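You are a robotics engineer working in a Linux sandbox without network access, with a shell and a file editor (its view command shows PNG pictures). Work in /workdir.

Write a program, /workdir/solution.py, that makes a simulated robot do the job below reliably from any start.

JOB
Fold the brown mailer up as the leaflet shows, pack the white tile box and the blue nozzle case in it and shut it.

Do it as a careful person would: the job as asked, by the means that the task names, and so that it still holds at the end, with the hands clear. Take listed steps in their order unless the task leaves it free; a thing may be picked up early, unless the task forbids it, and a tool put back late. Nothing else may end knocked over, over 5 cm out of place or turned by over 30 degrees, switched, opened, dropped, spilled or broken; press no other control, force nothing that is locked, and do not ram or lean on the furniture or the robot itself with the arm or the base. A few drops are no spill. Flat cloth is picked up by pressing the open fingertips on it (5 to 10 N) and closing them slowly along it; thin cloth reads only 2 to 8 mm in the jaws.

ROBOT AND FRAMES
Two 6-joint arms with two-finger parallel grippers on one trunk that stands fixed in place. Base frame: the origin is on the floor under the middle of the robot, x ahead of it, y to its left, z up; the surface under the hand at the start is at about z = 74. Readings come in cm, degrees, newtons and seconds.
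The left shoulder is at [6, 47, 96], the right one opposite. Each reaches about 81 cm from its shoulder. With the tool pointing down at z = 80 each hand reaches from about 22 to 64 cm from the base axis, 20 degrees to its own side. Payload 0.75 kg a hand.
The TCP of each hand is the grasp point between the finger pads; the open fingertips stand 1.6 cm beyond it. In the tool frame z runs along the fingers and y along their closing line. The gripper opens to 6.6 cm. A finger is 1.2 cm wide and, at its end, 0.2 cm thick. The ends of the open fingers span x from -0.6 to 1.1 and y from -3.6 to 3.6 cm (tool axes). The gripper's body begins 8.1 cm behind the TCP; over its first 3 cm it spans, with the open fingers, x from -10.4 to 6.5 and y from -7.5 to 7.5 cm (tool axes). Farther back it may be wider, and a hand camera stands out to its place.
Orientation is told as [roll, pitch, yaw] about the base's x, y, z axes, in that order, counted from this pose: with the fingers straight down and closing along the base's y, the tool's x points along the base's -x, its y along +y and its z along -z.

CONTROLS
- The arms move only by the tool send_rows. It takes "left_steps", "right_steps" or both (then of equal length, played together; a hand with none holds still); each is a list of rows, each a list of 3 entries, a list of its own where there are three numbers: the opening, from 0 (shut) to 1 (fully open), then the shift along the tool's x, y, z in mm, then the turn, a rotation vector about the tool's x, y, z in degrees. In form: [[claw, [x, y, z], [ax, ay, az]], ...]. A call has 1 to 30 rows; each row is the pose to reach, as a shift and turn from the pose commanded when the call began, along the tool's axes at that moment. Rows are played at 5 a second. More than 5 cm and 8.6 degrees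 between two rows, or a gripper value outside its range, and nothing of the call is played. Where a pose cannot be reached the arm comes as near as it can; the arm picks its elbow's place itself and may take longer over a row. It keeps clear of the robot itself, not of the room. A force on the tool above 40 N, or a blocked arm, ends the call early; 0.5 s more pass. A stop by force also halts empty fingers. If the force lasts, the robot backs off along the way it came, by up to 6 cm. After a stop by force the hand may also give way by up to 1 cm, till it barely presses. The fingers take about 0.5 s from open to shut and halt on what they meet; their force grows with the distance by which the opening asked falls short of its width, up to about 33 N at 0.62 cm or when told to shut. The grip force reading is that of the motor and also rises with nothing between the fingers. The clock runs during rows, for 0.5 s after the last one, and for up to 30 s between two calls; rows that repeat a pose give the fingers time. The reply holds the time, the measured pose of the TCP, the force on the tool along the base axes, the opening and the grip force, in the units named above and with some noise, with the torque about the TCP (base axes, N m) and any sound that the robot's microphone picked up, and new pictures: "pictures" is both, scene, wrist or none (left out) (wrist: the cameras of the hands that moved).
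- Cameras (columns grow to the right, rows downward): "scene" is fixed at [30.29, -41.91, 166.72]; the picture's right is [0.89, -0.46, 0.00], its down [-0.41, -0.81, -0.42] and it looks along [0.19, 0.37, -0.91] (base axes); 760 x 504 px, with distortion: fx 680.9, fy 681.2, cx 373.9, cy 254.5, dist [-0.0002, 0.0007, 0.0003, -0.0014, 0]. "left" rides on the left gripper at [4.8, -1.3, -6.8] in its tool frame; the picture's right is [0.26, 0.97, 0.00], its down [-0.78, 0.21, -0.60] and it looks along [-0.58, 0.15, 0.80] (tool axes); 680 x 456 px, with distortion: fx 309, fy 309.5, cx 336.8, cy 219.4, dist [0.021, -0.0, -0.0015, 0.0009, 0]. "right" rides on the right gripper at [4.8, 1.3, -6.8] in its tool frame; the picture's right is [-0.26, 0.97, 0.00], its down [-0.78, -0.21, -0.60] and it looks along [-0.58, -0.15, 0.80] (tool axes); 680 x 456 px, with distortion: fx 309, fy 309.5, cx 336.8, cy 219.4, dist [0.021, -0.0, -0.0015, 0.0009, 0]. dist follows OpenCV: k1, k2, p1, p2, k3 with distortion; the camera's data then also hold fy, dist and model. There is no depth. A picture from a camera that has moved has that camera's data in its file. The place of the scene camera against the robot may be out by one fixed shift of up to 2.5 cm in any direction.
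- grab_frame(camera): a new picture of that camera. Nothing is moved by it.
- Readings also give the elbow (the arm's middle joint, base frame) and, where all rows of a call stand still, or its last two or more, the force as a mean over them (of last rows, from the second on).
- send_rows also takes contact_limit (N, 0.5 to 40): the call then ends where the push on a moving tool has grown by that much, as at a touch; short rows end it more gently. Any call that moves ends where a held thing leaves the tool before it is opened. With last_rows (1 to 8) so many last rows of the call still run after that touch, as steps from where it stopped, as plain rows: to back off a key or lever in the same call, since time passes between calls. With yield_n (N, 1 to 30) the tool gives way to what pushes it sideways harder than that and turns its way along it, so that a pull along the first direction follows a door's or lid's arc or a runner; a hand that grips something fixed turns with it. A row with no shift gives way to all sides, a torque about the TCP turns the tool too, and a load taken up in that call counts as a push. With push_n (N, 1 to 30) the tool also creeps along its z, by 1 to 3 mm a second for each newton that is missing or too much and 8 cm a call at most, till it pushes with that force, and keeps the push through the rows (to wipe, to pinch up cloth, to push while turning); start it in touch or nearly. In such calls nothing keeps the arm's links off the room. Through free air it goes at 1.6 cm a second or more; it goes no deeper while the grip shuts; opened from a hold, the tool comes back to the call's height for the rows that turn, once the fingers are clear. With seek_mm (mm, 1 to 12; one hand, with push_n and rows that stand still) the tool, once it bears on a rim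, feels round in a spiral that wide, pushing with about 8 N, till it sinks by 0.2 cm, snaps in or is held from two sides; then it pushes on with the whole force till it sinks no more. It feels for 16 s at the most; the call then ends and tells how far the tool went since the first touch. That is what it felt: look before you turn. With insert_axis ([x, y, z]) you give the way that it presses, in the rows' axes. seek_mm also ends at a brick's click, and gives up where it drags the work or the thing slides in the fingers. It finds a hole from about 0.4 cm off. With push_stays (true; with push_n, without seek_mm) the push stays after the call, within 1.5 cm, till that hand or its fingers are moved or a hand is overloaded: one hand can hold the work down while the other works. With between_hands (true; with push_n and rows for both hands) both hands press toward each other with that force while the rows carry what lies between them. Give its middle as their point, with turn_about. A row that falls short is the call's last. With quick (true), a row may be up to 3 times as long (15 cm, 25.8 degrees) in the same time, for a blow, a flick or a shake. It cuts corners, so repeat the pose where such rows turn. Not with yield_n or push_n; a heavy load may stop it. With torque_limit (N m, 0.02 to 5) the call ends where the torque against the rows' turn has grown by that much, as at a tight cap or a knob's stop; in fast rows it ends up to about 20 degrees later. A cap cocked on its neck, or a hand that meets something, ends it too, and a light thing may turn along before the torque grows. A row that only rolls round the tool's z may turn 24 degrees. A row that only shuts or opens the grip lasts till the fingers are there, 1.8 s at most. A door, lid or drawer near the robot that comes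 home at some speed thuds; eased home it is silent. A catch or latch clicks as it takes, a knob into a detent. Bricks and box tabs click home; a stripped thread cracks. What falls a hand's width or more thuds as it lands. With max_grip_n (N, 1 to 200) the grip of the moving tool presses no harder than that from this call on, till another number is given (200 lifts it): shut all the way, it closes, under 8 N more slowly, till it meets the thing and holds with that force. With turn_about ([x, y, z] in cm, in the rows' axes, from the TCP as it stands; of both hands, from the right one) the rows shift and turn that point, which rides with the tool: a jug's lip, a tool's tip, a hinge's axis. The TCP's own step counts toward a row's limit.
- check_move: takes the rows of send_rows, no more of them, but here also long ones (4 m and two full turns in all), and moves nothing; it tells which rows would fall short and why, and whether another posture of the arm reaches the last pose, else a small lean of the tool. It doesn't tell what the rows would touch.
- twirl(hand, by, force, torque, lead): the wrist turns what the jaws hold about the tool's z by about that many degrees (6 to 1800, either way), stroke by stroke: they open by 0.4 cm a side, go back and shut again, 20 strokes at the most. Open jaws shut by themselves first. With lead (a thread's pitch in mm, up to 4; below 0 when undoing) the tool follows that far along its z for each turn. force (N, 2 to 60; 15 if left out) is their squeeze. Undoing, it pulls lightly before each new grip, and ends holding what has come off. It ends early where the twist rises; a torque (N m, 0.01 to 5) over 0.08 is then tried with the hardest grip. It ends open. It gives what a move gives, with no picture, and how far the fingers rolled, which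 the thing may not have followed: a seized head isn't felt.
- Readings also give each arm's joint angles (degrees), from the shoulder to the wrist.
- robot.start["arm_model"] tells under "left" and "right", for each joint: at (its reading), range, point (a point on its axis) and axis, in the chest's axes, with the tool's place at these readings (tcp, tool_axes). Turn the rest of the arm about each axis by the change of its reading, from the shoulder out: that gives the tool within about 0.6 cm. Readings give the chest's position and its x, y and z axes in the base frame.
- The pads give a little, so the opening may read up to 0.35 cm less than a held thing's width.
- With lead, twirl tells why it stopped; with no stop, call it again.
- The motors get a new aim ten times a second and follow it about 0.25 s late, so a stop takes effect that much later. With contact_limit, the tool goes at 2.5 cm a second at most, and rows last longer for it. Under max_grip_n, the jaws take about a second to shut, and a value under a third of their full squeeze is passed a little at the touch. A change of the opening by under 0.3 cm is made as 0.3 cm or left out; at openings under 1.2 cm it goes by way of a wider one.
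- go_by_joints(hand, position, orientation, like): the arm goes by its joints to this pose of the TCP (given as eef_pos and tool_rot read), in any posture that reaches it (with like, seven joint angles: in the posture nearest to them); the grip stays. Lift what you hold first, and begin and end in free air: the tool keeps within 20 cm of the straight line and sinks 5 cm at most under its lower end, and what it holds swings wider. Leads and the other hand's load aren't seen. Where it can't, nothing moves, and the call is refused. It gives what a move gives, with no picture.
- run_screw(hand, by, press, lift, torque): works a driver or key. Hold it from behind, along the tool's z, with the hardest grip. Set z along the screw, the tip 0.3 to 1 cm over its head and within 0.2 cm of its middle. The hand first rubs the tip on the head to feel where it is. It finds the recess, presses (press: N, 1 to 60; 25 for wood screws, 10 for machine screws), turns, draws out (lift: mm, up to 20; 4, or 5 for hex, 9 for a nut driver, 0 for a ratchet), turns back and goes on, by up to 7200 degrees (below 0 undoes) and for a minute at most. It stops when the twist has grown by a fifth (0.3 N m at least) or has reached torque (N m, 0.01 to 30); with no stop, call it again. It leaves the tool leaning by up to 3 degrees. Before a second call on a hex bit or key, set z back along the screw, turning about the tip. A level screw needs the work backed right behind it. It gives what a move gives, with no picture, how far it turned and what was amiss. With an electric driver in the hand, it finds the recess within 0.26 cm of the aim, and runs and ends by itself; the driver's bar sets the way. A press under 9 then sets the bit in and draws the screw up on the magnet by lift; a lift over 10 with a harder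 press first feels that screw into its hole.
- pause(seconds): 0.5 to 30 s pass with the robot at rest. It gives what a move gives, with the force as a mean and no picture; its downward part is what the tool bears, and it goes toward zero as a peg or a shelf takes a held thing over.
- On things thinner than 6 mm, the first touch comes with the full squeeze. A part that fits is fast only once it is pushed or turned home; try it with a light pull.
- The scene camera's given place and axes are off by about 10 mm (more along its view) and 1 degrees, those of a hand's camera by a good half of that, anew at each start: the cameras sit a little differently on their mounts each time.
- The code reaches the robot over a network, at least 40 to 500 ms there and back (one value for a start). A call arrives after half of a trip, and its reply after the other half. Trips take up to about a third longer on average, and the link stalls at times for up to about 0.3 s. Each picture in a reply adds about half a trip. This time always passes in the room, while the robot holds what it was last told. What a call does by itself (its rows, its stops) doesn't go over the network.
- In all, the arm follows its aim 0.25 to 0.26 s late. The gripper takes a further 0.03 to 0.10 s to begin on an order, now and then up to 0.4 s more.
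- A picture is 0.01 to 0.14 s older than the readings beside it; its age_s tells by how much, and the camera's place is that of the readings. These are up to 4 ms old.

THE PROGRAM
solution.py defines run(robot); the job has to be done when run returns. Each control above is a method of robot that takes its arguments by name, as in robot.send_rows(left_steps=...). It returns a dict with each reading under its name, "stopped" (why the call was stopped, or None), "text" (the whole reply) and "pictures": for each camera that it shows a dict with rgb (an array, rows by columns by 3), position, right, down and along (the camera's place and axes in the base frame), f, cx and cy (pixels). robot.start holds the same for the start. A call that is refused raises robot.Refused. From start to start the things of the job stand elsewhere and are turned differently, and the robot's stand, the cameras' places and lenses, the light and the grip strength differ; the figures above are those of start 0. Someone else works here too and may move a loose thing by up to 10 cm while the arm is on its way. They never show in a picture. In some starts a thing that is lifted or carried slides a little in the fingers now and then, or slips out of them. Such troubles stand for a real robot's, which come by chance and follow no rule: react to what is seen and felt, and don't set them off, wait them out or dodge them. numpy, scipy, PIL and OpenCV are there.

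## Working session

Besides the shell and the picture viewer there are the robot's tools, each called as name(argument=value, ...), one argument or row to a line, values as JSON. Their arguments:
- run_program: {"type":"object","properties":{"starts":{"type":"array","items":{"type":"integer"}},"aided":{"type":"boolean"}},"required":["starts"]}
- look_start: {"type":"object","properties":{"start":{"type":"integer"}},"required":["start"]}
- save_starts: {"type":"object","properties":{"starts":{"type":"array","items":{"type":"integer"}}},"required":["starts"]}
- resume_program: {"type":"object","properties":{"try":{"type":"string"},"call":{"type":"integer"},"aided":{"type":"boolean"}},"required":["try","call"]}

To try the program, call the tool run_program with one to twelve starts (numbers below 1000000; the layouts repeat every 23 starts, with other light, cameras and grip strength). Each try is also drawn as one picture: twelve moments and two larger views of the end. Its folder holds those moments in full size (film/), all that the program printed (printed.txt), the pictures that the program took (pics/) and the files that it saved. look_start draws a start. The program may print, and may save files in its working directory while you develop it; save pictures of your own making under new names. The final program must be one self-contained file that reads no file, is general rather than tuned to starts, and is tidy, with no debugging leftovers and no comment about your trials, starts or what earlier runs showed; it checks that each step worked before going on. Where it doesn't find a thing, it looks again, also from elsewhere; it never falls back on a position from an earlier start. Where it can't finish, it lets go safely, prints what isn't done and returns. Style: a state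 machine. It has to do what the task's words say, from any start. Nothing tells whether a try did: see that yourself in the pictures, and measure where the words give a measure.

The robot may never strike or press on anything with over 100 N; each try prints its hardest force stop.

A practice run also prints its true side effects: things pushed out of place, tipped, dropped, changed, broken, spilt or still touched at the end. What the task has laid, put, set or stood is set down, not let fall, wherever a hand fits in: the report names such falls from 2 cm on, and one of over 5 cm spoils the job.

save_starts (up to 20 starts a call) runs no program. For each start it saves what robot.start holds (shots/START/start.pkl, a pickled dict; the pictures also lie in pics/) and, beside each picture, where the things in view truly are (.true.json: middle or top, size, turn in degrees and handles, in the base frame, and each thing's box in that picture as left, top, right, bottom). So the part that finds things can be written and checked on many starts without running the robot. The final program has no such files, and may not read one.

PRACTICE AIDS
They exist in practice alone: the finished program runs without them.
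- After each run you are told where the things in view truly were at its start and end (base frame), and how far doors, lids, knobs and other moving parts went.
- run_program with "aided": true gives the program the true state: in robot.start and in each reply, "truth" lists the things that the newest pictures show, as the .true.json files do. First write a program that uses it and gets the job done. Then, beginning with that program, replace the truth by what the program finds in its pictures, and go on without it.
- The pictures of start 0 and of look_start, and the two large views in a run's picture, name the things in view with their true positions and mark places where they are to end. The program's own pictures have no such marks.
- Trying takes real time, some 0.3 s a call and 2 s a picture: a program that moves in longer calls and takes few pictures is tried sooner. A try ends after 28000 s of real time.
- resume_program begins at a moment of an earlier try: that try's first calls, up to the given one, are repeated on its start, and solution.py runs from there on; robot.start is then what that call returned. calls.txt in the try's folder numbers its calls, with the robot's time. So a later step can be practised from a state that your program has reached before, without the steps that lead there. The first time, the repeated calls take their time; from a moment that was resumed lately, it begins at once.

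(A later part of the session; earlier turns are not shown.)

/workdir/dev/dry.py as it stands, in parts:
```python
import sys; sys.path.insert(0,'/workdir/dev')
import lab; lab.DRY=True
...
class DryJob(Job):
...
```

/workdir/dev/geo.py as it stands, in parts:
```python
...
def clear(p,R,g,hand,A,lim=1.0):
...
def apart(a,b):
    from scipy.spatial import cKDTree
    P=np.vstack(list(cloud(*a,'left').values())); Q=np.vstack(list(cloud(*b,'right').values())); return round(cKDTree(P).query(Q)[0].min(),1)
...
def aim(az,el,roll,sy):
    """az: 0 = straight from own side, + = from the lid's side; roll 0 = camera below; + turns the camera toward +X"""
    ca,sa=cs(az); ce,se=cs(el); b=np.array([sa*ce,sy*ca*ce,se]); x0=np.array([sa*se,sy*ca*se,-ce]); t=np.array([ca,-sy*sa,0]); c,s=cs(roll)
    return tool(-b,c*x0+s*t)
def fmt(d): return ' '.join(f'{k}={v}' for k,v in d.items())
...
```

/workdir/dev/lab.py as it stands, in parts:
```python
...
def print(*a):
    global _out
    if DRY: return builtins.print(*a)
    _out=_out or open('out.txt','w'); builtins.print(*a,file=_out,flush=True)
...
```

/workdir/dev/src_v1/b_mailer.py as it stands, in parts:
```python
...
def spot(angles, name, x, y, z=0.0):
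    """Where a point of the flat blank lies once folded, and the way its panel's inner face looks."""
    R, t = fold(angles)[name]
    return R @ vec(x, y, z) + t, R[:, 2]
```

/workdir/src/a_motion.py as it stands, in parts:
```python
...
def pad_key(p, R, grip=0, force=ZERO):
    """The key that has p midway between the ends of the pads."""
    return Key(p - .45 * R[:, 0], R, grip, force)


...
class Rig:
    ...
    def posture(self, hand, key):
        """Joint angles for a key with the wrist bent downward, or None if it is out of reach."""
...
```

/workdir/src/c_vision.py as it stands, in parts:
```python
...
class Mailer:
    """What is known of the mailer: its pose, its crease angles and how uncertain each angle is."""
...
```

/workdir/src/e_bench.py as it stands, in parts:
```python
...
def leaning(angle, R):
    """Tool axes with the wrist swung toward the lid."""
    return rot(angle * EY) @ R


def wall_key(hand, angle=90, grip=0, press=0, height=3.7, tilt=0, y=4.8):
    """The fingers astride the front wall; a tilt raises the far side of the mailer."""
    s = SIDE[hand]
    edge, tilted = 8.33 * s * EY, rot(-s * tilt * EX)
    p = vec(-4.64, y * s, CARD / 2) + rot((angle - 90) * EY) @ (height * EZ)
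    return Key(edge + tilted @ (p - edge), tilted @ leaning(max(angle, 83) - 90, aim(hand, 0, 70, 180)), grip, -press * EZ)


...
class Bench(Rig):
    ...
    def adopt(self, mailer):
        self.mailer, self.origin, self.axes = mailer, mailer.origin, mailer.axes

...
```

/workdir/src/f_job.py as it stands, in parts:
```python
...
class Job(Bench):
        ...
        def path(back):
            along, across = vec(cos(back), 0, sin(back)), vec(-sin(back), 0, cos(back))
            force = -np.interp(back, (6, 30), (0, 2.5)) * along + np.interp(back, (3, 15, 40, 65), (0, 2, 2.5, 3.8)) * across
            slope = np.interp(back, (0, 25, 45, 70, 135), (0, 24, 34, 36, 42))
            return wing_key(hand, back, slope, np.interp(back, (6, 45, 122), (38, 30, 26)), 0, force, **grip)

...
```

View /tmp/a.png

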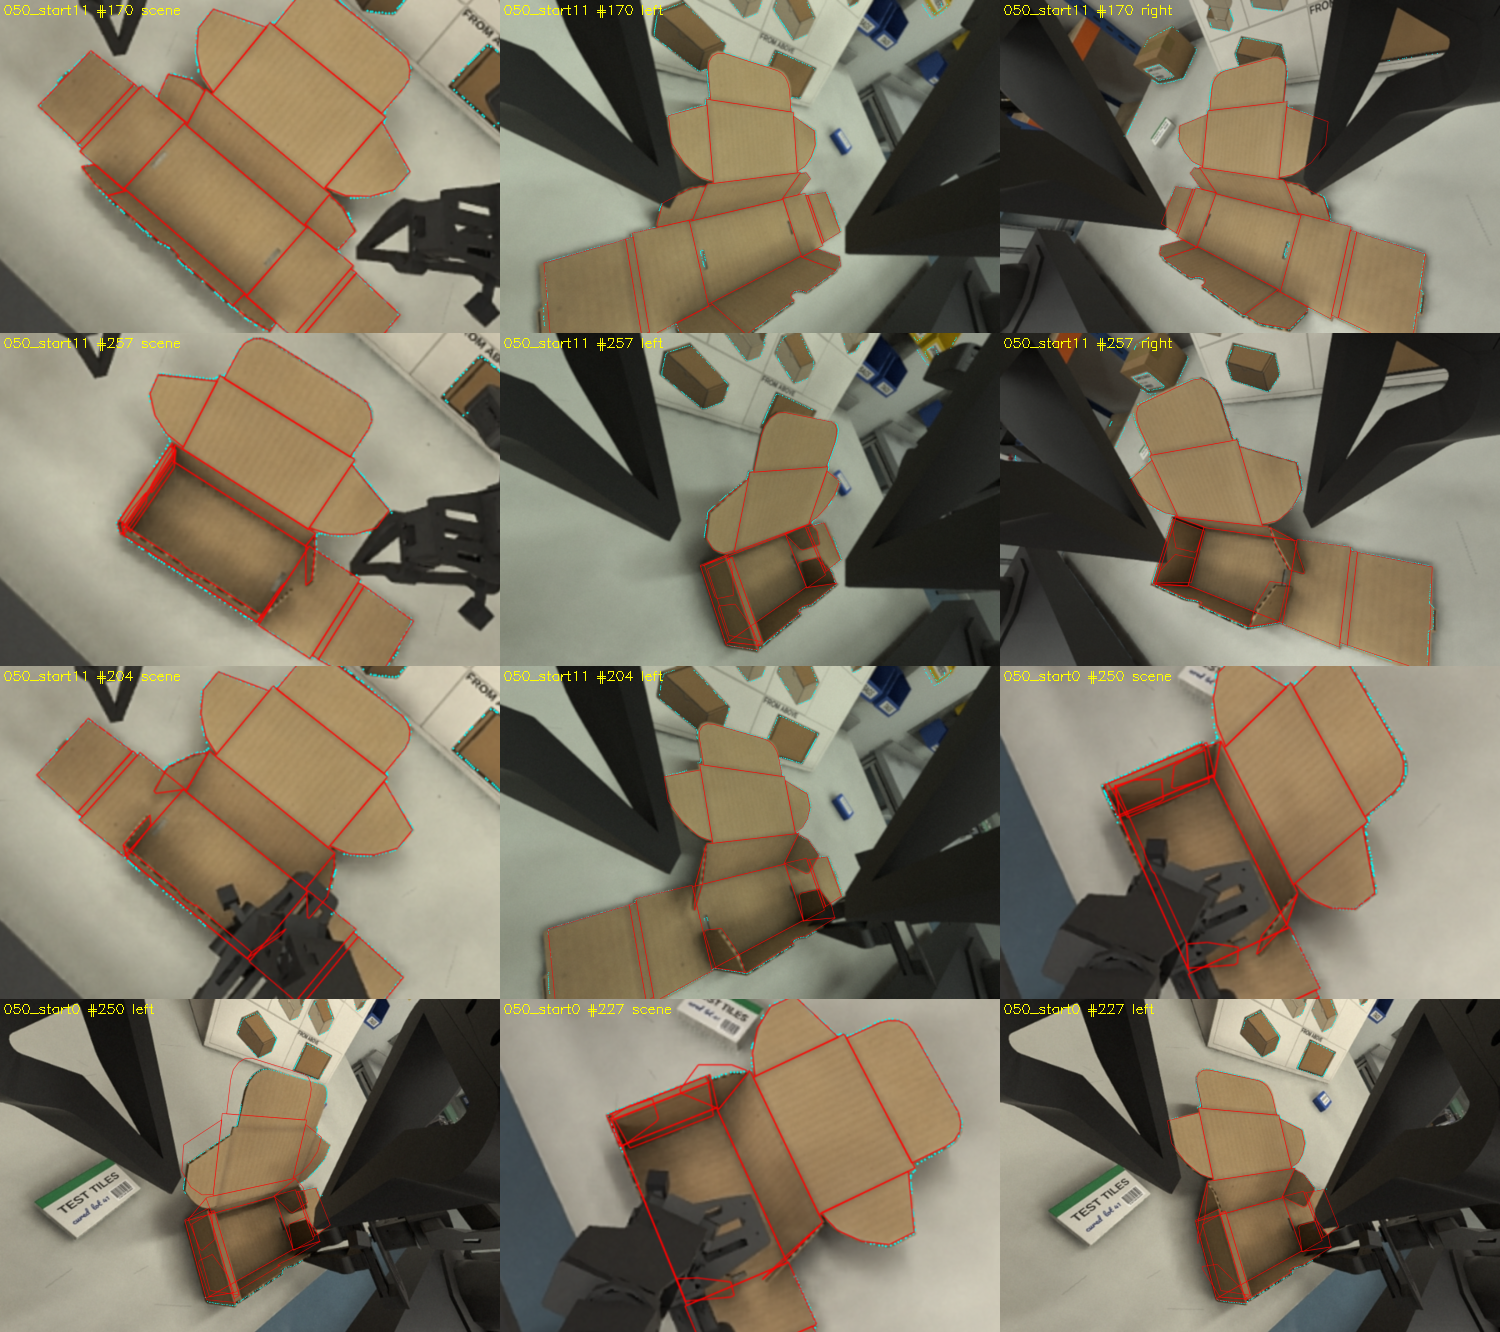

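```bash
cd /workdir; sed -n 8,38p dev/steps.py | cut -c1-250; grep -l "pry" runs/*/out.txt | tr '\n' ' '; for r in $(grep -l "pry" runs/*/out.txt | tail -4); do echo $r; grep "pry\|edge\|push" $r | head -8 | cut -c1-170; done
```

```text
def need(ok,what):
    if not DRY and not ok: raise Trouble(what)
def pry(g,h,R,t0,top,F=7,T=2.5):
    s=SIDE[h]; hinge=vec(-4.64,4.8*s,0); L=6.06; c=min(1.3,L*sin(t0)*1.3)
    d=lambda t: vec(-cos(t),0,sin(t)); f=lambda t: -F*np.interp(t,(15,60),(1,.45))*d(t)+T*min(1,(t-t0)/10)*d(t+90)
    def at(t,dx=0,dz=0,f=ZERO,grip=1):
        k=finger_key(hinge+L*d(t)+c*R[:,2]+vec(-dx,0,dz),R,grip,-EX,f); k.p[2]=max(k.p[2],finger_key(vec(0,0,dz),R,grip,-EX).p[2]); return k
    down=-2*EZ*(t0<10); dz=-.15*(t0<10)
    g.go({h:[at(t0,.8,2.5),at(t0,.6,.8)]},step=2)
    seq=[at(t0,.55,z) for z in(.4,.1,dz)]+[at(t0,v,dz,down) for v in(.4,.2,0)]+[at(t0,0,dz,down+f(t0)*k) for k in(.25,.5,.75,1,1)]
    ts=t0+np.degrees(np.r_[np.arange(0,1.1,.15),np.arange(1.3,9,.3)]/L); ts=ts[ts<=top]
    g.go(braced(g,h,seq+[at(t,f=f(t),grip=np.interp(t,(50,85),(1,.5))) for t in ts])); g.show('pried',h,A={'front':top}); t=ts[-1]
    if top<80: g.go(braced(g,h,[at(t,f=f(t)*.5),at(t),at(t,.5),at(t,1.2)])); g.show('off',h,A={'front':9}); g.true_frame()
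def drag(g,goal):
    R={h:aim(h,0,70,180) for h in SIDE}; at=lambda h,z,f=ZERO: Key(vec(0,11.5*SIDE[h],z),R[h],0,f)
    g.travel({h:[at(h,5)] for h in SIDE}); g.go({h:[at(h,1.2),at(h,CARD),at(h,CARD,-6*EZ)] for h in SIDE},step=1.2); g.show('down',*SIDE)
    W=g.axes.T@rot([0,0,goal[2]]); t=g.axes.T@(vec(*goal[:2],74)-g.origin)
    g.go({h:[Key(W@at(h,CARD).p+t,W@R[h],0,-6*EZ+2*unit(W@at(h,CARD).p+t-at(h,CARD).p))] for h in SIDE},step=.6,dwell=1); g.show('drag',*SIDE)
    g.go({h:[g.key(h)._replace(force=ZERO),g.key(h)._replace(force=ZERO,p=g.key(h).p+4*EZ)] for h in SIDE},step=2)
    g.origin,g.axes=vec(*goal[:2],74),rot([0,0,goal[2]]); g.true_frame(); g.show('dragged')
def wall_key(h,angle=90,grip=0,press=0,r=3.7,roll=0,y=4.8):
    s=SIDE[h]; Q=rot([0,angle-90,0]); W=rot([-s*roll,0,0]); c=vec(0,8.33*s,0)
    return Key(c+W@(vec(-4.64,y*s,.14)+Q@(r*EZ)-c),W@rot([0,max(angle,83)-90,0])@aim(h,0,70,180),grip,-press*EZ)
def front_up(g,h):
    o=OTHER[h]; s=SIDE[h]; R=rot([0,-10,0])@aim(h,0,70,180)
    g.travel({o:[Key(vec(.8,-.5*s,4),aim(o,0,65,180),0)],h:[Key(vec(-7.5,8*s,5),R,1)]}); hold(g,o,.8,-.5*s,aim(o,0,65,180),up=2); g.show('held',o); g.true_frame()
    for k in range(4):
        t0=max(0,g.A.get('front',0)); pry(g,h,R,t0,85 if t0>4 else 30)
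        if t0>4: break
    g.go(braced(g,h,[wall_key(h,86,.3,r=4.2),wall_key(h,88,.2)]),step=.4); g.show('up',h,A={'front':88})
    g.go({h:[wall_key(h,88)]},dwell=3,max_grip_n=25); g.show('pinched',h); need(g.arms[h].width>.1,'pinch'); g.go({h:[wall_key(h,90,press=10)]}); rise(g,o,vec(0,-5*s,7)); g.show('alone',h); g.true_frame()
runs/050_start0/out.txt runs/050_start11/out.txt runs/050_start0/out.txt
 #89 147s pry:279<raise_front:250 |r[-7.9 -5.3  1.2] d[ 0.1 -0.1 -0.1] F[-5 -7  4] w6.59 |err[-0.5  0.1] -0 
 #90 153s pry:280<raise_front:250 |l[0.5 1.  0.3] d[-0.3  0.5 -0. ] F[ 8  2 32] w0.0 |r[-3.4 -6.8  3.6] d[ 3.3 -1.6  0.2] F[ 0  0 -9] w6.59 |err[-0.6 -0. ] -2 
 #91 155s pry:286<raise_front:250 |l[0.6 1.  0.3] d[-0.2  0.5 -0. ] F[-1  1 37] w0.0 |r[-7.7 -5.5  3.2] d[ 0.1 -0.3 -0.1] F[ 7 11 -6] w6.59 |err[-0.6 -0. ] -2 
 #94 157s pry:279<raise_front:250 |r[-7.8 -5.5  1.4] d[ 0.2 -0.3  0.2] F[-2 -2  4] w6.59 |err[-0.4  0. ] 0 
 #95 160s pry:280<raise_front:250 |l[0.4 1.  0.3] d[-0.2  0.5  0. ] F[-2  3  2] w0.0 |r[-7.9 -5.4  0.7] d[-1.2 -0.2 -2.7] F[0 2 0] w6.59 |err[-0.4  0. ] 0 
TROUBLE a move was cut short (stopped in row 10 (right hand): the force on the tool passed its limit at 40 N (the readings are from after the stop); the commanded pose is
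 #108 184s pry:279<raise_front:250 |r[-8.  -5.3  1.4] d[ 0.  -0.   0.1] F[-6 -7  5] w6.59 |err[-0.4 -0. ] 0 
 #109 190s pry:280<raise_front:250 |l[0.5 0.6 0.3] d[-0.3  0.1  0. ] F[ 4  5 25] w0.0 |r[-3.7 -6.7  3.8] d[ 3.  -1.5  0.4] F[-1  0 -8] w6.59 |err[-0.5 -0.1] -3 
runs/050_start11/out.txt
 #118 202s pry:279<raise_front:250 |r[-7.8 -5.2  1.8] d[0.2 0.  0.5] F[-4 -7  4] w6.59 |err[-0.3  0.1] 0 
 #119 208s pry:280<raise_front:250 |l[0.6 1.  0.2] d[-0.2  0.5 -0. ] F[ 2  7 27] w0.0 |r[-6.5 -5.1  3.6] d[0.2 0.1 0.2] F[-12  -1  -8] w6.59 |err[-0.4 -0.1] -2 F=28
 #120 210s pry:286<raise_front:250 |l[0.6 1.  0.2] d[-0.2  0.5 -0.1] F[-10  11  34] w0.0 |r[-7.5 -5.4  3.7] d[ 0.3 -0.1  0.3] F[ 5  9 -7] w6.59 |err[-0.5 -0.1] -2 F=9
 #123 213s pry:279<raise_front:254 |r[-7.3 -5.   1.8] d[ 0.4 -0.1  0.6] F[-5 -7  4] w6.59 |err[-0.3  0. ] -0 F=8
 #124 218s pry:280<raise_front:254 |l[0.5 1.  0.3] d[-0.1  0.5  0. ] F[ 2 -2  0] w0.0 |r[-7.1 -4.6  1.2] d[-3.7  0.2 -4. ] F[ 0  1 -1] w6.59 |err[-0.4  0. ] -1 F=11
TROUBLE a move was cut short (stopped in row 20 (left hand): the force on the tool passed its limit at 40 N (the readings are from after the stop); the commanded pose is 
 #137 244s pry:279<raise_front:254 |r[-7.6 -4.8  1.7] d[0.2 0.  0.4] F[-5 -6  4] w6.59 |err[-0.3  0.1] 0 F=10
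 #138 251s pry:280<raise_front:254 |l[0.2 0.8 0.2] d[-0.6  0.3 -0. ] F[ 3  2 27] w0.0 |r[-4.2 -5.1  4.3] d[-0.8 -0.3 -0.7] F[-5  2 -6] w6.59 |err[-0.1 -0. ] -1 F=60
```

```bash
cd /workdir; cat > /tmp/t4.py <<'EOF'
import sys; sys.path.insert(0,'/workdir/dev')
from dry import *
g=DryJob(11); g.adopt(Mailer(vec(35.3,0,74),0))
box={'F':90,'lO':90,'lP':90,'lI':90,'lFE':90,'rFE':80,'lBE':90,'B':88,'L':-42,'lW':17}
hand='right'; s=-1; res=[]
for el in (55,62,70,78):
  for lean in (0,-8,-16,-24):
    for roll in (-90,-130,180):
        R=leaning(lean,aim(hand,0,el,roll)); worst={}; ap=99; ok=True
        for ang,rise,gap in ((55,4.5,1),(55,0,1),(90,0,0),(130,0,0),(170,0,0),(130,4.5,0)):
            p,n=spot({'back':88,'right back ear':ang},'right back ear',8.4,11*s,-.1-gap)
            k=pad_key(p-.55*n+rise*EZ,R)
            for m,v in geo.clear(*k[:3],hand,{**box,'rBE':ang},1.5).items():
                if not(m.endswith('rBE') and m[:3]=='tip'): worst[m.replace('+','').replace('-','')]=min(v,worst.get(m.replace('+','').replace('-',''),9))
            ap=min(ap,geo.apart(wall_key('left')[:3],k[:3])); ok&=g.posture(hand,k) is not None
        print(el,lean,roll,ok,ap,geo.fmt(worst))
EOF
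python3 /tmp/t4.py | awk '{print}' | cut -c1-150
```

```text
55 0 -90 True 7.2 f/rBE=-0.6 f/rW=-0.6 f/B=-0.7 f/L=-0.5 tip/B=0.2 tip/L=1.1 rail/rW=1.2 mount/rW=1.2
55 0 -130 True 7.0 f/rBE=-0.9 f/rW=-0.5 f/B=-0.8 f/L=-0.7 tip/B=0.1 tip/L=1.5 rail/L=1.3 rail/T=1.4 rail/rW=1.0 mount/rW=1.2
55 0 180 True 8.3 f/rBE=-0.2 f/B=-0.2 rail/rW=-0.2 tip/B=0.6 tip/L=1.3 f/L=0.0 f/rW=-0.1 rail/L=1.4
55 -8 -90 True 6.6 f/rBE=-0.2 f/B=-0.2 tip/B=0.3 tip/L=1.2 f/L=0.1 f/rW=0.0
55 -8 -130 True 6.6 f/rBE=-0.5 tip/rFE=1.4 f/rFE=1.4 f/B=-0.3 f/rW=-0.1 tip/B=0.2 tip/L=1.4 f/L=-0.4
55 -8 180 True 7.5 f/rBE=0.1 f/rFE=1.4 tip/B=0.6 tip/L=1.4 f/B=0.1 f/L=0.4 f/rW=0.4 rail/rW=0.6
55 -16 -90 True 6.3 f/rBE=0.1 tip/rFE=1.3 f/rFE=1.3 tip/B=0.4 tip/L=1.2 f/B=0.1 f/L=0.3 f/rW=0.4
55 -16 -130 True 6.5 f/rBE=-0.1 tip/rFE=1.3 f/rFE=1.1 tip/B=0.3 tip/L=1.3 f/B=-0.0 f/L=0.1 f/rW=0.3
55 -16 180 True 6.9 f/rBE=0.4 tip/rFE=1.5 f/rFE=1.2 tip/B=0.7 f/B=0.4 f/L=0.7 f/rW=0.8 rail/rW=1.4
55 -24 -90 True 6.1 f/rBE=0.2 tip/rFE=1.2 f/rFE=1.1 tip/B=0.5 tip/L=1.3 f/B=0.4 f/L=0.7 f/rW=0.7
55 -24 -130 True 6.6 f/rBE=0.1 tip/rFE=1.1 f/rFE=0.8 tip/B=0.5 tip/L=1.3 f/B=0.4 f/L=0.4 f/rW=0.6
55 -24 180 True 6.6 f/rBE=0.5 tip/rFE=1.3 f/rFE=1.0 tip/B=0.7 f/B=0.7 f/L=1.0 f/rW=1.1
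62 0 -90 True 5.8 f/rBE=-0.5 f/rW=-0.4 f/B=-0.5 f/L=-0.5 tip/B=0.2 tip/L=1.1 rail/rW=1.5
62 0 -130 True 5.9 f/rBE=-0.7 f/rW=-0.3 f/B=-0.6 f/L=-0.6 tip/B=0.1 tip/L=1.4 rail/L=1.1 rail/T=0.7 rail/rW=1.3 mount/rW=1.4
62 0 180 True 7.5 f/rBE=-0.1 f/B=-0.1 rail/rW=0.2 tip/B=0.6 tip/L=1.3 f/L=0.0 f/rW=0.0 rail/L=1.0 rail/T=0.8
62 -8 -90 True 5.1 f/rBE=-0.2 tip/rFE=1.5 tip/B=0.3 tip/L=1.2 f/B=-0.2 f/L=0.0 f/rW=0.1
62 -8 -130 True 5.4 f/rBE=-0.4 tip/rFE=1.4 f/rFE=1.4 f/B=-0.3 f/L=-0.2 f/rW=0.1 tip/B=0.2 tip/L=1.3
62 -8 180 True 6.6 f/rBE=0.2 f/rFE=1.5 tip/B=0.6 tip/L=1.4 f/B=0.2 f/L=0.4 f/rW=0.5 rail/rW=1.0
62 -16 -90 True 4.8 f/rBE=0.1 tip/rFE=1.3 f/rFE=1.3 tip/B=0.4 tip/L=1.2 f/B=0.2 f/L=0.3 f/rW=0.4
62 -16 -130 True 5.3 f/rBE=-0.1 tip/rFE=1.3 f/rFE=1.2 tip/B=0.4 tip/L=1.3 f/B=0.1 f/L=0.2 f/rW=0.5
62 -16 180 True 5.9 f/rBE=0.4 tip/rFE=1.5 f/rFE=1.3 tip/B=0.7 f/B=0.5 f/L=0.7 f/rW=0.8
62 -24 -90 True 4.6 f/rBE=0.3 tip/rFE=1.2 f/rFE=1.1 tip/B=0.6 tip/L=1.3 f/B=0.5 f/L=0.7 f/rW=0.8
62 -24 -130 True 5.5 f/rBE=0.1 tip/rFE=1.1 f/rFE=1.0 tip/B=0.5 tip/L=1.3 f/B=0.4 f/L=0.5 f/rW=0.9
62 -24 180 True 5.4 f/rBE=0.6 tip/rFE=1.3 f/rFE=1.0 tip/B=0.8 f/B=0.8 f/L=1.0 f/rW=1.2
70 0 -90 True 4.4 f/rBE=-0.4 f/rW=-0.3 f/B=-0.4 f/L=-0.3 tip/B=0.2 tip/L=1.1 mount/T=0.2
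70 0 -130 True 4.7 f/rBE=-0.6 f/rW=0.1 f/B=-0.6 f/L=-0.5 tip/B=0.1 tip/L=1.4 rail/L=1.2 rail/T=0.8
70 0 180 True 6.6 f/rBE=-0.1 f/rW=0.1 f/B=-0.1 rail/rW=0.7 tip/B=0.6 tip/L=1.3 f/L=0.1 rail/L=0.7 rail/T=0.5
70 -8 -90 True 3.5 f/rBE=-0.2 f/rW=0.1 tip/rFE=1.5 tip/B=0.4 tip/L=1.2 f/B=0.0 f/L=0.1 mount/T=1.2
70 -8 -130 True 4.2 f/rBE=-0.4 tip/rFE=1.3 f/rFE=1.3 f/B=-0.2 f/L=-0.1 f/rW=0.4 tip/B=0.2 tip/L=1.3
70 -8 180 True 5.6 f/rBE=0.2 tip/B=0.7 tip/L=1.4 f/B=0.3 f/L=0.4 f/rW=0.5
70 -16 -90 True 3.1 f/rBE=0.1 tip/rFE=1.3 f/rFE=1.3 tip/B=0.5 tip/L=1.2 f/B=0.3 f/L=0.4 f/rW=0.5
70 -16 -130 True 4.1 f/rBE=-0.1 tip/rFE=1.2 f/rFE=1.1 tip/B=0.4 tip/L=1.2 f/B=0.2 f/L=0.2 f/rW=0.8
70 -16 180 True 4.8 f/rBE=0.4 tip/rFE=1.5 f/rFE=1.3 tip/B=0.8 f/B=0.6 f/L=0.8 f/rW=0.9
70 -24 -90 True 2.9 f/rBE=0.3 tip/rFE=1.2 f/rFE=1.1 tip/B=0.6 tip/L=1.3 f/B=0.6 f/L=0.8 f/rW=0.9
70 -24 -130 True 4.4 f/rBE=0.2 tip/rFE=1.0 f/rFE=0.9 tip/B=0.6 tip/L=1.3 f/B=0.5 f/L=0.6 f/rW=1.1
70 -24 180 True 4.3 f/rBE=0.6 tip/rFE=1.2 f/rFE=1.1 tip/B=0.9 f/B=0.9 f/L=1.1 f/rW=1.2
78 0 -90 True 3.1 f/rBE=-0.4 f/rW=-0.1 f/B=-0.3 f/L=-0.2 mount/T=-1.1 tip/B=0.2 tip/L=1.2
78 0 -130 True 3.8 f/rBE=-0.5 f/rW=0.4 tip/rFE=1.4 f/B=-0.6 f/L=-0.5 tip/B=0.1 tip/L=1.3 rail/L=1.3 rail/T=0.8
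78 0 180 True 5.6 f/rBE=-0.0 f/rW=0.2 tip/B=0.6 tip/L=1.4 f/B=0.0 f/L=0.1 rail/L=0.6 rail/T=0.5 rail/rW=1.0
78 -8 -90 True 1.9 f/rBE=-0.1 f/rW=0.3 tip/rFE=1.5 tip/B=0.4 tip/L=1.2 f/B=0.1 f/L=0.1 mount/T=1.1
78 -8 -130 True 3.1 f/rBE=-0.3 f/rW=0.7 tip/rFE=1.3 f/rFE=1.4 f/B=-0.1 f/L=-0.0 tip/B=0.2 tip/L=1.3
78 -8 180 True 4.9 f/rBE=0.2 tip/B=0.7 tip/L=1.4 f/B=0.4 f/L=0.5 f/rW=0.6
78 -16 -90 True 1.4 f/rBE=0.1 tip/rFE=1.4 f/rFE=1.3 tip/B=0.5 tip/L=1.3 f/B=0.4 f/L=0.5 f/rW=0.7
78 -16 -130 True 3.0 f/rBE=0.1 tip/rFE=1.2 f/rFE=1.1 tip/B=0.4 tip/L=1.2 f/B=0.2 f/L=0.3 f/rW=1.0
78 -16 180 True 3.9 f/rBE=0.3 tip/rFE=1.5 f/rFE=1.4 tip/B=0.8 f/B=0.8 f/L=0.8 f/rW=0.9
78 -24 -90 True 1.3 f/rBE=0.4 tip/rFE=1.1 f/rFE=1.1 tip/B=0.6 tip/L=1.3 f/B=0.7 f/L=0.8 f/rW=1.0
78 -24 -130 True 3.1 f/rBE=0.3 tip/rFE=1.0 f/rFE=0.9 tip/B=0.6 tip/L=1.2 f/B=0.6 f/L=0.6 f/rW=1.4
78 -24 180 True 3.1 f/rBE=0.4 tip/rFE=1.3 f/rFE=1.1 tip/B=0.9 f/B=1.0 f/L=1.2 f/rW=1.3
```

```bash
cd /workdir; ls; wc -l src/*.py dev/*.py; cat solution.py; ls runs | tail -5
```

```text
dev
pics
runs
shots
solution.py
src
start0
   322 src/a_motion.py
    58 src/b_mailer.py
   252 src/c_vision.py
   161 src/d_cameras.py
   299 src/e_bench.py
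   662 src/f_job.py
    19 dev/base0.py
   214 dev/bot.py
    25 dev/cal1.py
    29 dev/cal2.py
    21 dev/cal3.py
    15 dev/chk.py
    24 dev/dims.py
    92 dev/dry.py
    55 dev/flat.py
    21 dev/fr1.py
    26 dev/fr2.py
    32 dev/fr3.py
    80 dev/geo.py
    16 dev/hull.py
    34 dev/kin.py
   130 dev/lab.py
    82 dev/lab_v1.py
    12 dev/mont.py
    27 dev/ov.py
    18 dev/rect.py
    28 dev/srch.py
   255 dev/steps.py
  3009 total
import sys; sys.path.insert(0,'/workdir/dev')
from lab import *
def run(robot): lab_run(robot)
047_start11
048_start11
049_start11
050_start0
050_start11
```

```bash
cd /workdir; cat src/a_motion.py src/b_mailer.py
```

```text
import copy
import cv2
import numpy as np
from collections import Counter, namedtuple
from contextlib import suppress
from enum import Enum
from scipy.optimize import least_squares
from scipy.spatial import cKDTree
from scipy.spatial.transform import Rotation

# Units are cm, degrees and newtons throughout.
EX, EY, EZ = np.eye(3)
ZERO = np.zeros(3)
TABLE = 74
SIDE = {"left": 1, "right": -1}
OTHER = {"left": "right", "right": "left"}


class Trouble(Exception):
    """A step cannot be finished."""


def require(condition, complaint):
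    if not condition:
        raise Trouble(complaint)


# ---------------------------------------------------------------- geometry

def sin(a):
    return np.sin(np.radians(a))


def cos(a):
    return np.cos(np.radians(a))


def vec(*v):
    return np.array(v, float)


def norm(v):
    return float(np.linalg.norm(v))


def unit(v):
    return np.asarray(v, float) / norm(v)


def rot(v):
    """Rotation matrix of a rotation vector."""
    return cv2.Rodrigues(np.radians(np.asarray(v, float)))[0]


def rotvec(R):
    return Rotation.from_matrix(R).as_rotvec(degrees=True)


def heading(v):
    return float(np.degrees(np.arctan2(v[1], v[0])))


def wrap(angle, period=360):
    return (angle + period / 2) % period - period / 2


def tool(z, x):
    """Tool axes with the fingers along z and the camera side toward x."""
    z = unit(z)
    x = unit(x - z * (x @ z))
    return np.stack([x, np.cross(z, x), z], 1)


def aim(hand, azimuth, elevation, roll):
    """Tool axes for a hand that reaches in from its own side of the mailer.

    Azimuth swings the wrist toward the lid. At roll 0 the camera hangs below
    the fingers, at -90 it faces the robot, at 180 it is on top."""
    s = SIDE[hand]
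    flat = vec(sin(azimuth), s * cos(azimuth), 0)
    below = flat * sin(elevation) - EZ * cos(elevation)
    across = vec(cos(azimuth), -s * sin(azimuth), 0)
    return tool(-flat * cos(elevation) - EZ * sin(elevation), below * cos(roll) + across * sin(roll))


# -------------------------------------------------------------------- arms

# A goal for a hand in the mailer's frame: the point midway between the
# fingertips, the tool's axes, the opening and the force that it is to exert.
Key = namedtuple("Key", "p R grip force", defaults=[ZERO])

TIP = 1.6
HALF_OPENING = 3.3
JOINTS = [0, 1, 3, 4, 5, 6]
JOINT_STIFFNESS = vec(.75, 4, 4, .175, .65, .175)
JOINT_LAG = vec(.18, .75, .5, .1, .3, .25)
JOINT_SAG = vec(0, .45, -.1, 0, .1, 0)


def pad_key(p, R, grip=0, force=ZERO):
    """The key that has p midway between the ends of the pads."""
    return Key(p - .45 * R[:, 0], R, grip, force)


def finger_key(p, R, grip, side, force=ZERO):
    """The key that puts the pad of the finger on the given side at p."""
    return pad_key(p - R[:, 1] * np.sign(R[:, 1] @ side) * HALF_OPENING * grip, R, grip, force)


def shifted(key, by):
    return key._replace(p=key.p + by)


class Arm:
    """Kinematics of one arm, its calibration and what it has been told."""

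    def __init__(self, name, start):
        model = start["arm_model"][name]
        chest = vec(0, 0, round(start["chest position"][2]))
        self.name = name
        self.zero = np.array(model["at"])[JOINTS]
        self.limits = np.array(model["range"])[JOINTS]
        self.points = np.array(model["point"])[JOINTS] + chest
        self.axes = np.array([unit(a) for a in np.array(model["axis"])[JOINTS]])
        self.tcp = np.array(model["tcp"]) + chest
        self.tcp_axes = Rotation.from_matrix(np.array(model["tool_axes"]).T).as_matrix()
        self.shoulder = vec(6, 47 * SIDE[name], chest[2])
        # Joint offsets, camera shift and turn, shoulder shift and turn.
        self.errors = np.zeros(18)
        self.grip = 1.0
        self.lagging = np.zeros(6)
        self.sag = JOINT_SAG.copy()
        self.read(start)
        self.reset()

    def chain(self, q):
        R, t, points, axes = np.eye(3), ZERO, [], []
        for point, axis, angle in zip(self.points, self.axes, q - self.zero):
            points.append(R @ point + t)
            axes.append(R @ axis)
            Q = rot(axis * angle)
            t, R = t + R @ (point - Q @ point), R @ Q
        return R @ self.tcp + t, R @ self.tcp_axes, np.array(points), np.array(axes)

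    def invert(self, p, R, q):
        """Joint angles near q for a pose as the motors read it, and what is left over."""
        weight = vec(1, 1, 1, .3, .3, .3)
        for _ in range(40):
            p_now, R_now, points, axes = self.chain(q)
            miss = np.r_[p - p_now, rotvec(R @ R_now.T)] * weight
            if norm(miss) < .005:
                break
            J = np.vstack([np.radians(np.cross(axes, p_now - points)).T, axes.T]) * weight[:, None]
            dq = np.linalg.solve(J.T @ J + 1e-4 * np.eye(6), J.T @ miss)
            q = np.clip(q + dq * min(1, 15 / np.abs(dq).max()), *self.limits.T)
        return q, norm(miss)

    def true_tcp(self, q, errors=None):
        e = self.errors if errors is None else errors
        p, R = self.chain(q + e[:6])[:2]
        B = rot(e[15:])
        return B @ (p - self.shoulder) + self.shoulder + e[12:15], B @ R

    def tip(self, q):
        p, R = self.true_tcp(q)
        return p + TIP * R[:, 2], R

    def solve(self, tip, R, q):
        e = self.errors
        B = rot(e[15:])
        p = B.T @ (tip - TIP * R[:, 2] - self.shoulder - e[12:15]) + self.shoulder
        q, miss = self.invert(p, B.T @ R, q + e[:6])
        return q - e[:6], miss

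    def read(self, reply):
        R = Rotation.from_euler("xyz", reply[self.name + "_tool_rot"], degrees=True).as_matrix()
        q = np.array(reply[self.name + "_joint angles"])[JOINTS]
        self.measured = self.invert(np.array(reply[self.name + "_eef_pos"]), R * [-1, 1, -1], q)[0]
        self.width = reply[self.name + "_gripper_width"]

    def reset(self):
        """After a stop the robot takes the pose where it stands as the commanded one."""
        self.goal = self.measured.copy()
        self.force = ZERO
        self.command = self.chain(self.goal)[:2]

    def lead(self, q, force):
        """The pose to command so that the soft joints stand at q and exert this force."""
        self.lagging = np.clip(self.lagging + (q - self.goal) / .25, -1, 1)
        self.goal, self.force = q, force
        p, R, points, axes = self.chain(q)
        torque = np.cross(axes, p + TIP * R[:, 2] - points) @ force / 100
        return self.chain(q + JOINT_LAG * self.lagging - self.sag + torque / JOINT_STIFFNESS)[:2]


class Rig:
    """Moves both hands through keys that are given in the mailer's frame."""

    def __init__(self, robot):
        self.robot = robot
        self.arms = {name: Arm(name, robot.start) for name in SIDE}
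        self.origin, self.axes = vec(35, 0, TABLE), np.eye(3)
        self.clicks = 0

    def call(self, control, **arguments):
        reply = getattr(self.robot, control)(**arguments)
        if "left_eef_pos" in reply:
            for arm in self.arms.values():
                arm.read(reply)
        self.clicks += "heard: click" in reply["text"]
        return reply

    def local(self, p, R):
        return self.axes.T @ (p - self.origin), self.axes.T @ R

    def from_base(self, key):
        """A key that is given in the robot's base frame."""
        return Key(*self.local(key.p, key.R), key.grip, self.axes.T @ key.force)

    def key(self, hand):
        """What the hand was last told."""
        arm = self.arms[hand]
        return self.from_base(Key(*arm.tip(arm.goal), arm.grip, arm.force))

    def at(self, hand):
        """Where the fingertips have got to."""
        arm = self.arms[hand]
        return self.local(*arm.tip(arm.measured))[0]

    def lag(self, hand):
        return self.key(hand).p - self.at(hand)

    def joints(self, hand, p, R, q):
        q, miss = self.arms[hand].solve(self.origin + self.axes @ p, self.axes @ R, q)
        require(miss < .5, f"a pose is out of the {hand} arm's reach")
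        return q

    def posture(self, hand, key):
        """Joint angles for a key with the wrist bent downward, or None if it is out of reach."""
        arm = self.arms[hand]
        for forearm, roll in ((0, 0), (70, -110), (-70, 110), (40, 110), (-40, -110)):
            q, miss = arm.solve(self.origin + self.axes @ key.p, self.axes @ key.R, vec(45, 35, 95, forearm, 50, roll))
            if miss < .1 and q[4] > 0 and q[2] > 25:
                return q
        return None

    def travel(self, paths, **options):
        """Move through free air by the joints; each hand goes through its keys at its own pace."""
        plan = {}
        for hand, keys in paths.items():
            arm, plan[hand] = self.arms[hand], []
            q = arm.goal
            for key in keys:
                end = self.posture(hand, key)
                require(end is not None, f"a pose is out of the {hand} arm's reach")
                way = [arm.tip(q + (end - q) * u) for u in np.linspace(0, 1, 9)]
                count = int(np.ceil(8 * max(max(norm(b[0] - a[0]) / 3.8, norm(rotvec(a[1].T @ b[1])) / 7.8, .1)
                                            for a, b in zip(way, way[1:]))))
                plan[hand] += [(q + (end - q) * u, key.grip, ZERO) for u in np.arange(1, count + 1) / count]
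                q = end
        count = max(map(len, plan.values()))
        self.play({hand: rows + rows[-1:] * (count - len(rows)) for hand, rows in plan.items()}, **options)

    def go(self, paths, step=.7, turn=6.5, dwell=0, **options):
        """Play each hand's keys in straight lines; keys of the same index are reached together."""
        last = {hand: self.key(hand) for hand in paths}
        plan = {hand: [] for hand in paths}
        for i in range(max(map(len, paths.values()))):
            goal = {hand: keys[min(i, len(keys) - 1)] for hand, keys in paths.items()}
            count = int(np.ceil(max(max(1, norm(goal[h].p - a.p) / step, norm(rotvec(a.R.T @ goal[h].R)) / turn,
                                        norm((goal[h].force - a.force) * [1, 1, .3]) / 2) for h, a in last.items())))
            for hand, a in last.items():
                b = goal[hand]
                q = plan[hand][-1][0] if plan[hand] else self.arms[hand].goal
                swing = rotvec(a.R.T @ b.R)
                for u in np.arange(1, count + 1) / count:
                    q = self.joints(hand, a.p + (b.p - a.p) * u, a.R @ rot(swing * u), q)
                    plan[hand].append((q, a.grip + (b.grip - a.grip) * u, a.force + (b.force - a.force) * u))
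            last = goal
        self.play({hand: rows + rows[-1:] * dwell for hand, rows in plan.items()}, **options)

    def play(self, plan, **options):
        """Send rows of joint goals, opening and force."""
        poses = {hand: [(*self.arms[hand].command, self.arms[hand].grip)] for hand in plan}
        for rows in zip(*plan.values()):
            ends = {h: (*self.arms[h].lead(q, self.axes @ force), grip) for h, (q, grip, force) in zip(plan, rows)}
            moves = {h: (p - poses[h][-1][0], rotvec(poses[h][-1][1].T @ R)) for h, (p, R, _) in ends.items()}
            count = int(np.ceil(max(max(1, norm(d) / 4.8, norm(w) / 8.3) for d, w in moves.values())))
            for hand, (d, w) in moves.items():
                p, R, _ = poses[hand][-1]
                poses[hand] += [(p + d * u, R @ rot(w * u), ends[hand][2]) for u in np.arange(1, count + 1) / count]
        for i in range(0, len(next(iter(poses.values()))) - 1, 30):
            steps = {}
            for hand, track in poses.items():
                (p0, R0, _), *batch = track[i:i + 31]
                steps[hand + "_steps"] = [[float(np.clip(grip, 0, 1)), (10 * R0.T @ (p - p0)).tolist(),
                                           rotvec(R0.T @ R).tolist()] for p, R, grip in batch]
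                self.arms[hand].command, self.arms[hand].grip = batch[-1][:2], batch[-1][2]
            reply = self.call("send_rows", **steps, **options)
            short = [hand for hand in SIDE if hand + " hand out of reach" in reply["text"]]
            for hand in SIDE if reply["stopped"] else short:
                self.arms[hand].reset()
            if reply["stopped"] or short:
                raise Trouble(f"a move was cut short ({reply['stopped'] or 'out of reach'})")

    def lift(self, hand, by):
        """Take the load off a hand and move it straight away."""
        key = self.key(hand)._replace(force=ZERO)
        self.go({hand: [key, shifted(key, by)]}, step=2)

    def settle(self, *hands, tolerance=.12):
        """In free air, trim the joints' commands until the fingertips are at their goal."""
        for _ in range(3):
            off = [hand for hand in hands if norm(self.lag(hand)) > tolerance]
            if not off:
                return
            for arm in map(self.arms.get, off):
                miss = arm.goal - arm.measured
                miss[np.abs(miss) < .06] = 0
                arm.sag = arm.sag - miss * np.where(np.sign(miss) * arm.lagging > .9, .8, .3)
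                arm.lagging = np.where(miss != 0, np.sign(miss), arm.lagging)
            self.play({hand: [(self.arms[hand].goal, self.arms[hand].grip, ZERO)] * 2 for hand in off})


# ------------------------------------------------------------------ mailer
# The mailer's frame has its origin on the table under the middle of the base,
# x toward the lid, y to the left. Outlines are those of the flat blank.

CARD = .28
Panel = namedtuple("Panel", "parent hinge out outline")


def arc(x, y, radius, start, end, count):
    return [(x + radius * cos(a), y + radius * sin(a)) for a in np.linspace(start, end, count)]


def mirrored(half):
    return half + [(x, -y) for x, y in half[::-1]]


def lay_out_panels():
    panels = {
        "base": Panel(None, ZERO, EX, mirrored([(-4.64, 8.33), (4.64, 8.33)])),
        "front": Panel("base", -4.64 * EX, -EX, mirrored(arc(-10.7, 0, 1.1, 15, 90, 4) + [(-10.7, 8), (-4.64, 8)])),
        "back": Panel("base", 4.64 * EX, EX, mirrored([(4.64, 8), (10.75, 8)])),
        "lid": Panel("back", 10.75 * EX, EX, mirrored([(10.75, 7.2), (19.7, 7.2)])),
        "tuck": Panel("lid", 19.7 * EX, EX, mirrored([(19.7, 6.7)] + arc(22.9, 4.4, 2.3, 90, 0, 5))),
    }
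    ear = [(4.95, 8), (10.55, 8), (10.45, 9.7), (8.9, 12.2), (5.3, 12.2), (4.95, 11.9)]
    wing = [(10.95, 7.2), (11.6, 9.2), (13, 11), (14.9, 12.3), (17.2, 12.3), (19.1, 7.2)]
    for side, s in SIDE.items():
        for name, parent, outline in (
                ("front ear", "front", [(-x, y) for x, y in ear]),
                ("back ear", "back", ear),
                ("wing", "lid", wing),
                ("outer", "base", [(-4.78, 8.33), (4.78, 8.33), (4.78, 14.43), (-4.78, 14.43)]),
                ("top", side + " outer", [(-4.38, 14.43), (4.38, 14.43), (4.38, 15.1), (-4.38, 15.1)]),
                ("inner", side + " top", [(-4.35, 15.1), (4.35, 15.1), (4.05, 21.05), (-4.05, 21.05)])):
            panels[f"{side} {name}"] = Panel(parent, s * outline[0][1] * EY, s * EY, [(x, s * y) for x, y in outline])
    return panels


PANELS = lay_out_panels()


def fold(angles):
    """Turn and shift of every panel for the given crease angles."""
    poses = {"base": (np.eye(3), ZERO)}
    for name, panel in list(PANELS.items())[1:]:
        R, t = poses[panel.parent]
        Q = rot(np.cross(panel.out, EZ) * angles.get(name, 0))
        hinge = panel.hinge + EZ * CARD / 2
        poses[name] = R @ Q, t + R @ (hinge - Q @ hinge)
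    return poses


def spot(angles, name, x, y, z=0.0):
    """Where a point of the flat blank lies once folded, and the way its panel's inner face looks."""
    R, t = fold(angles)[name]
    return R @ vec(x, y, z) + t, R[:, 2]
```

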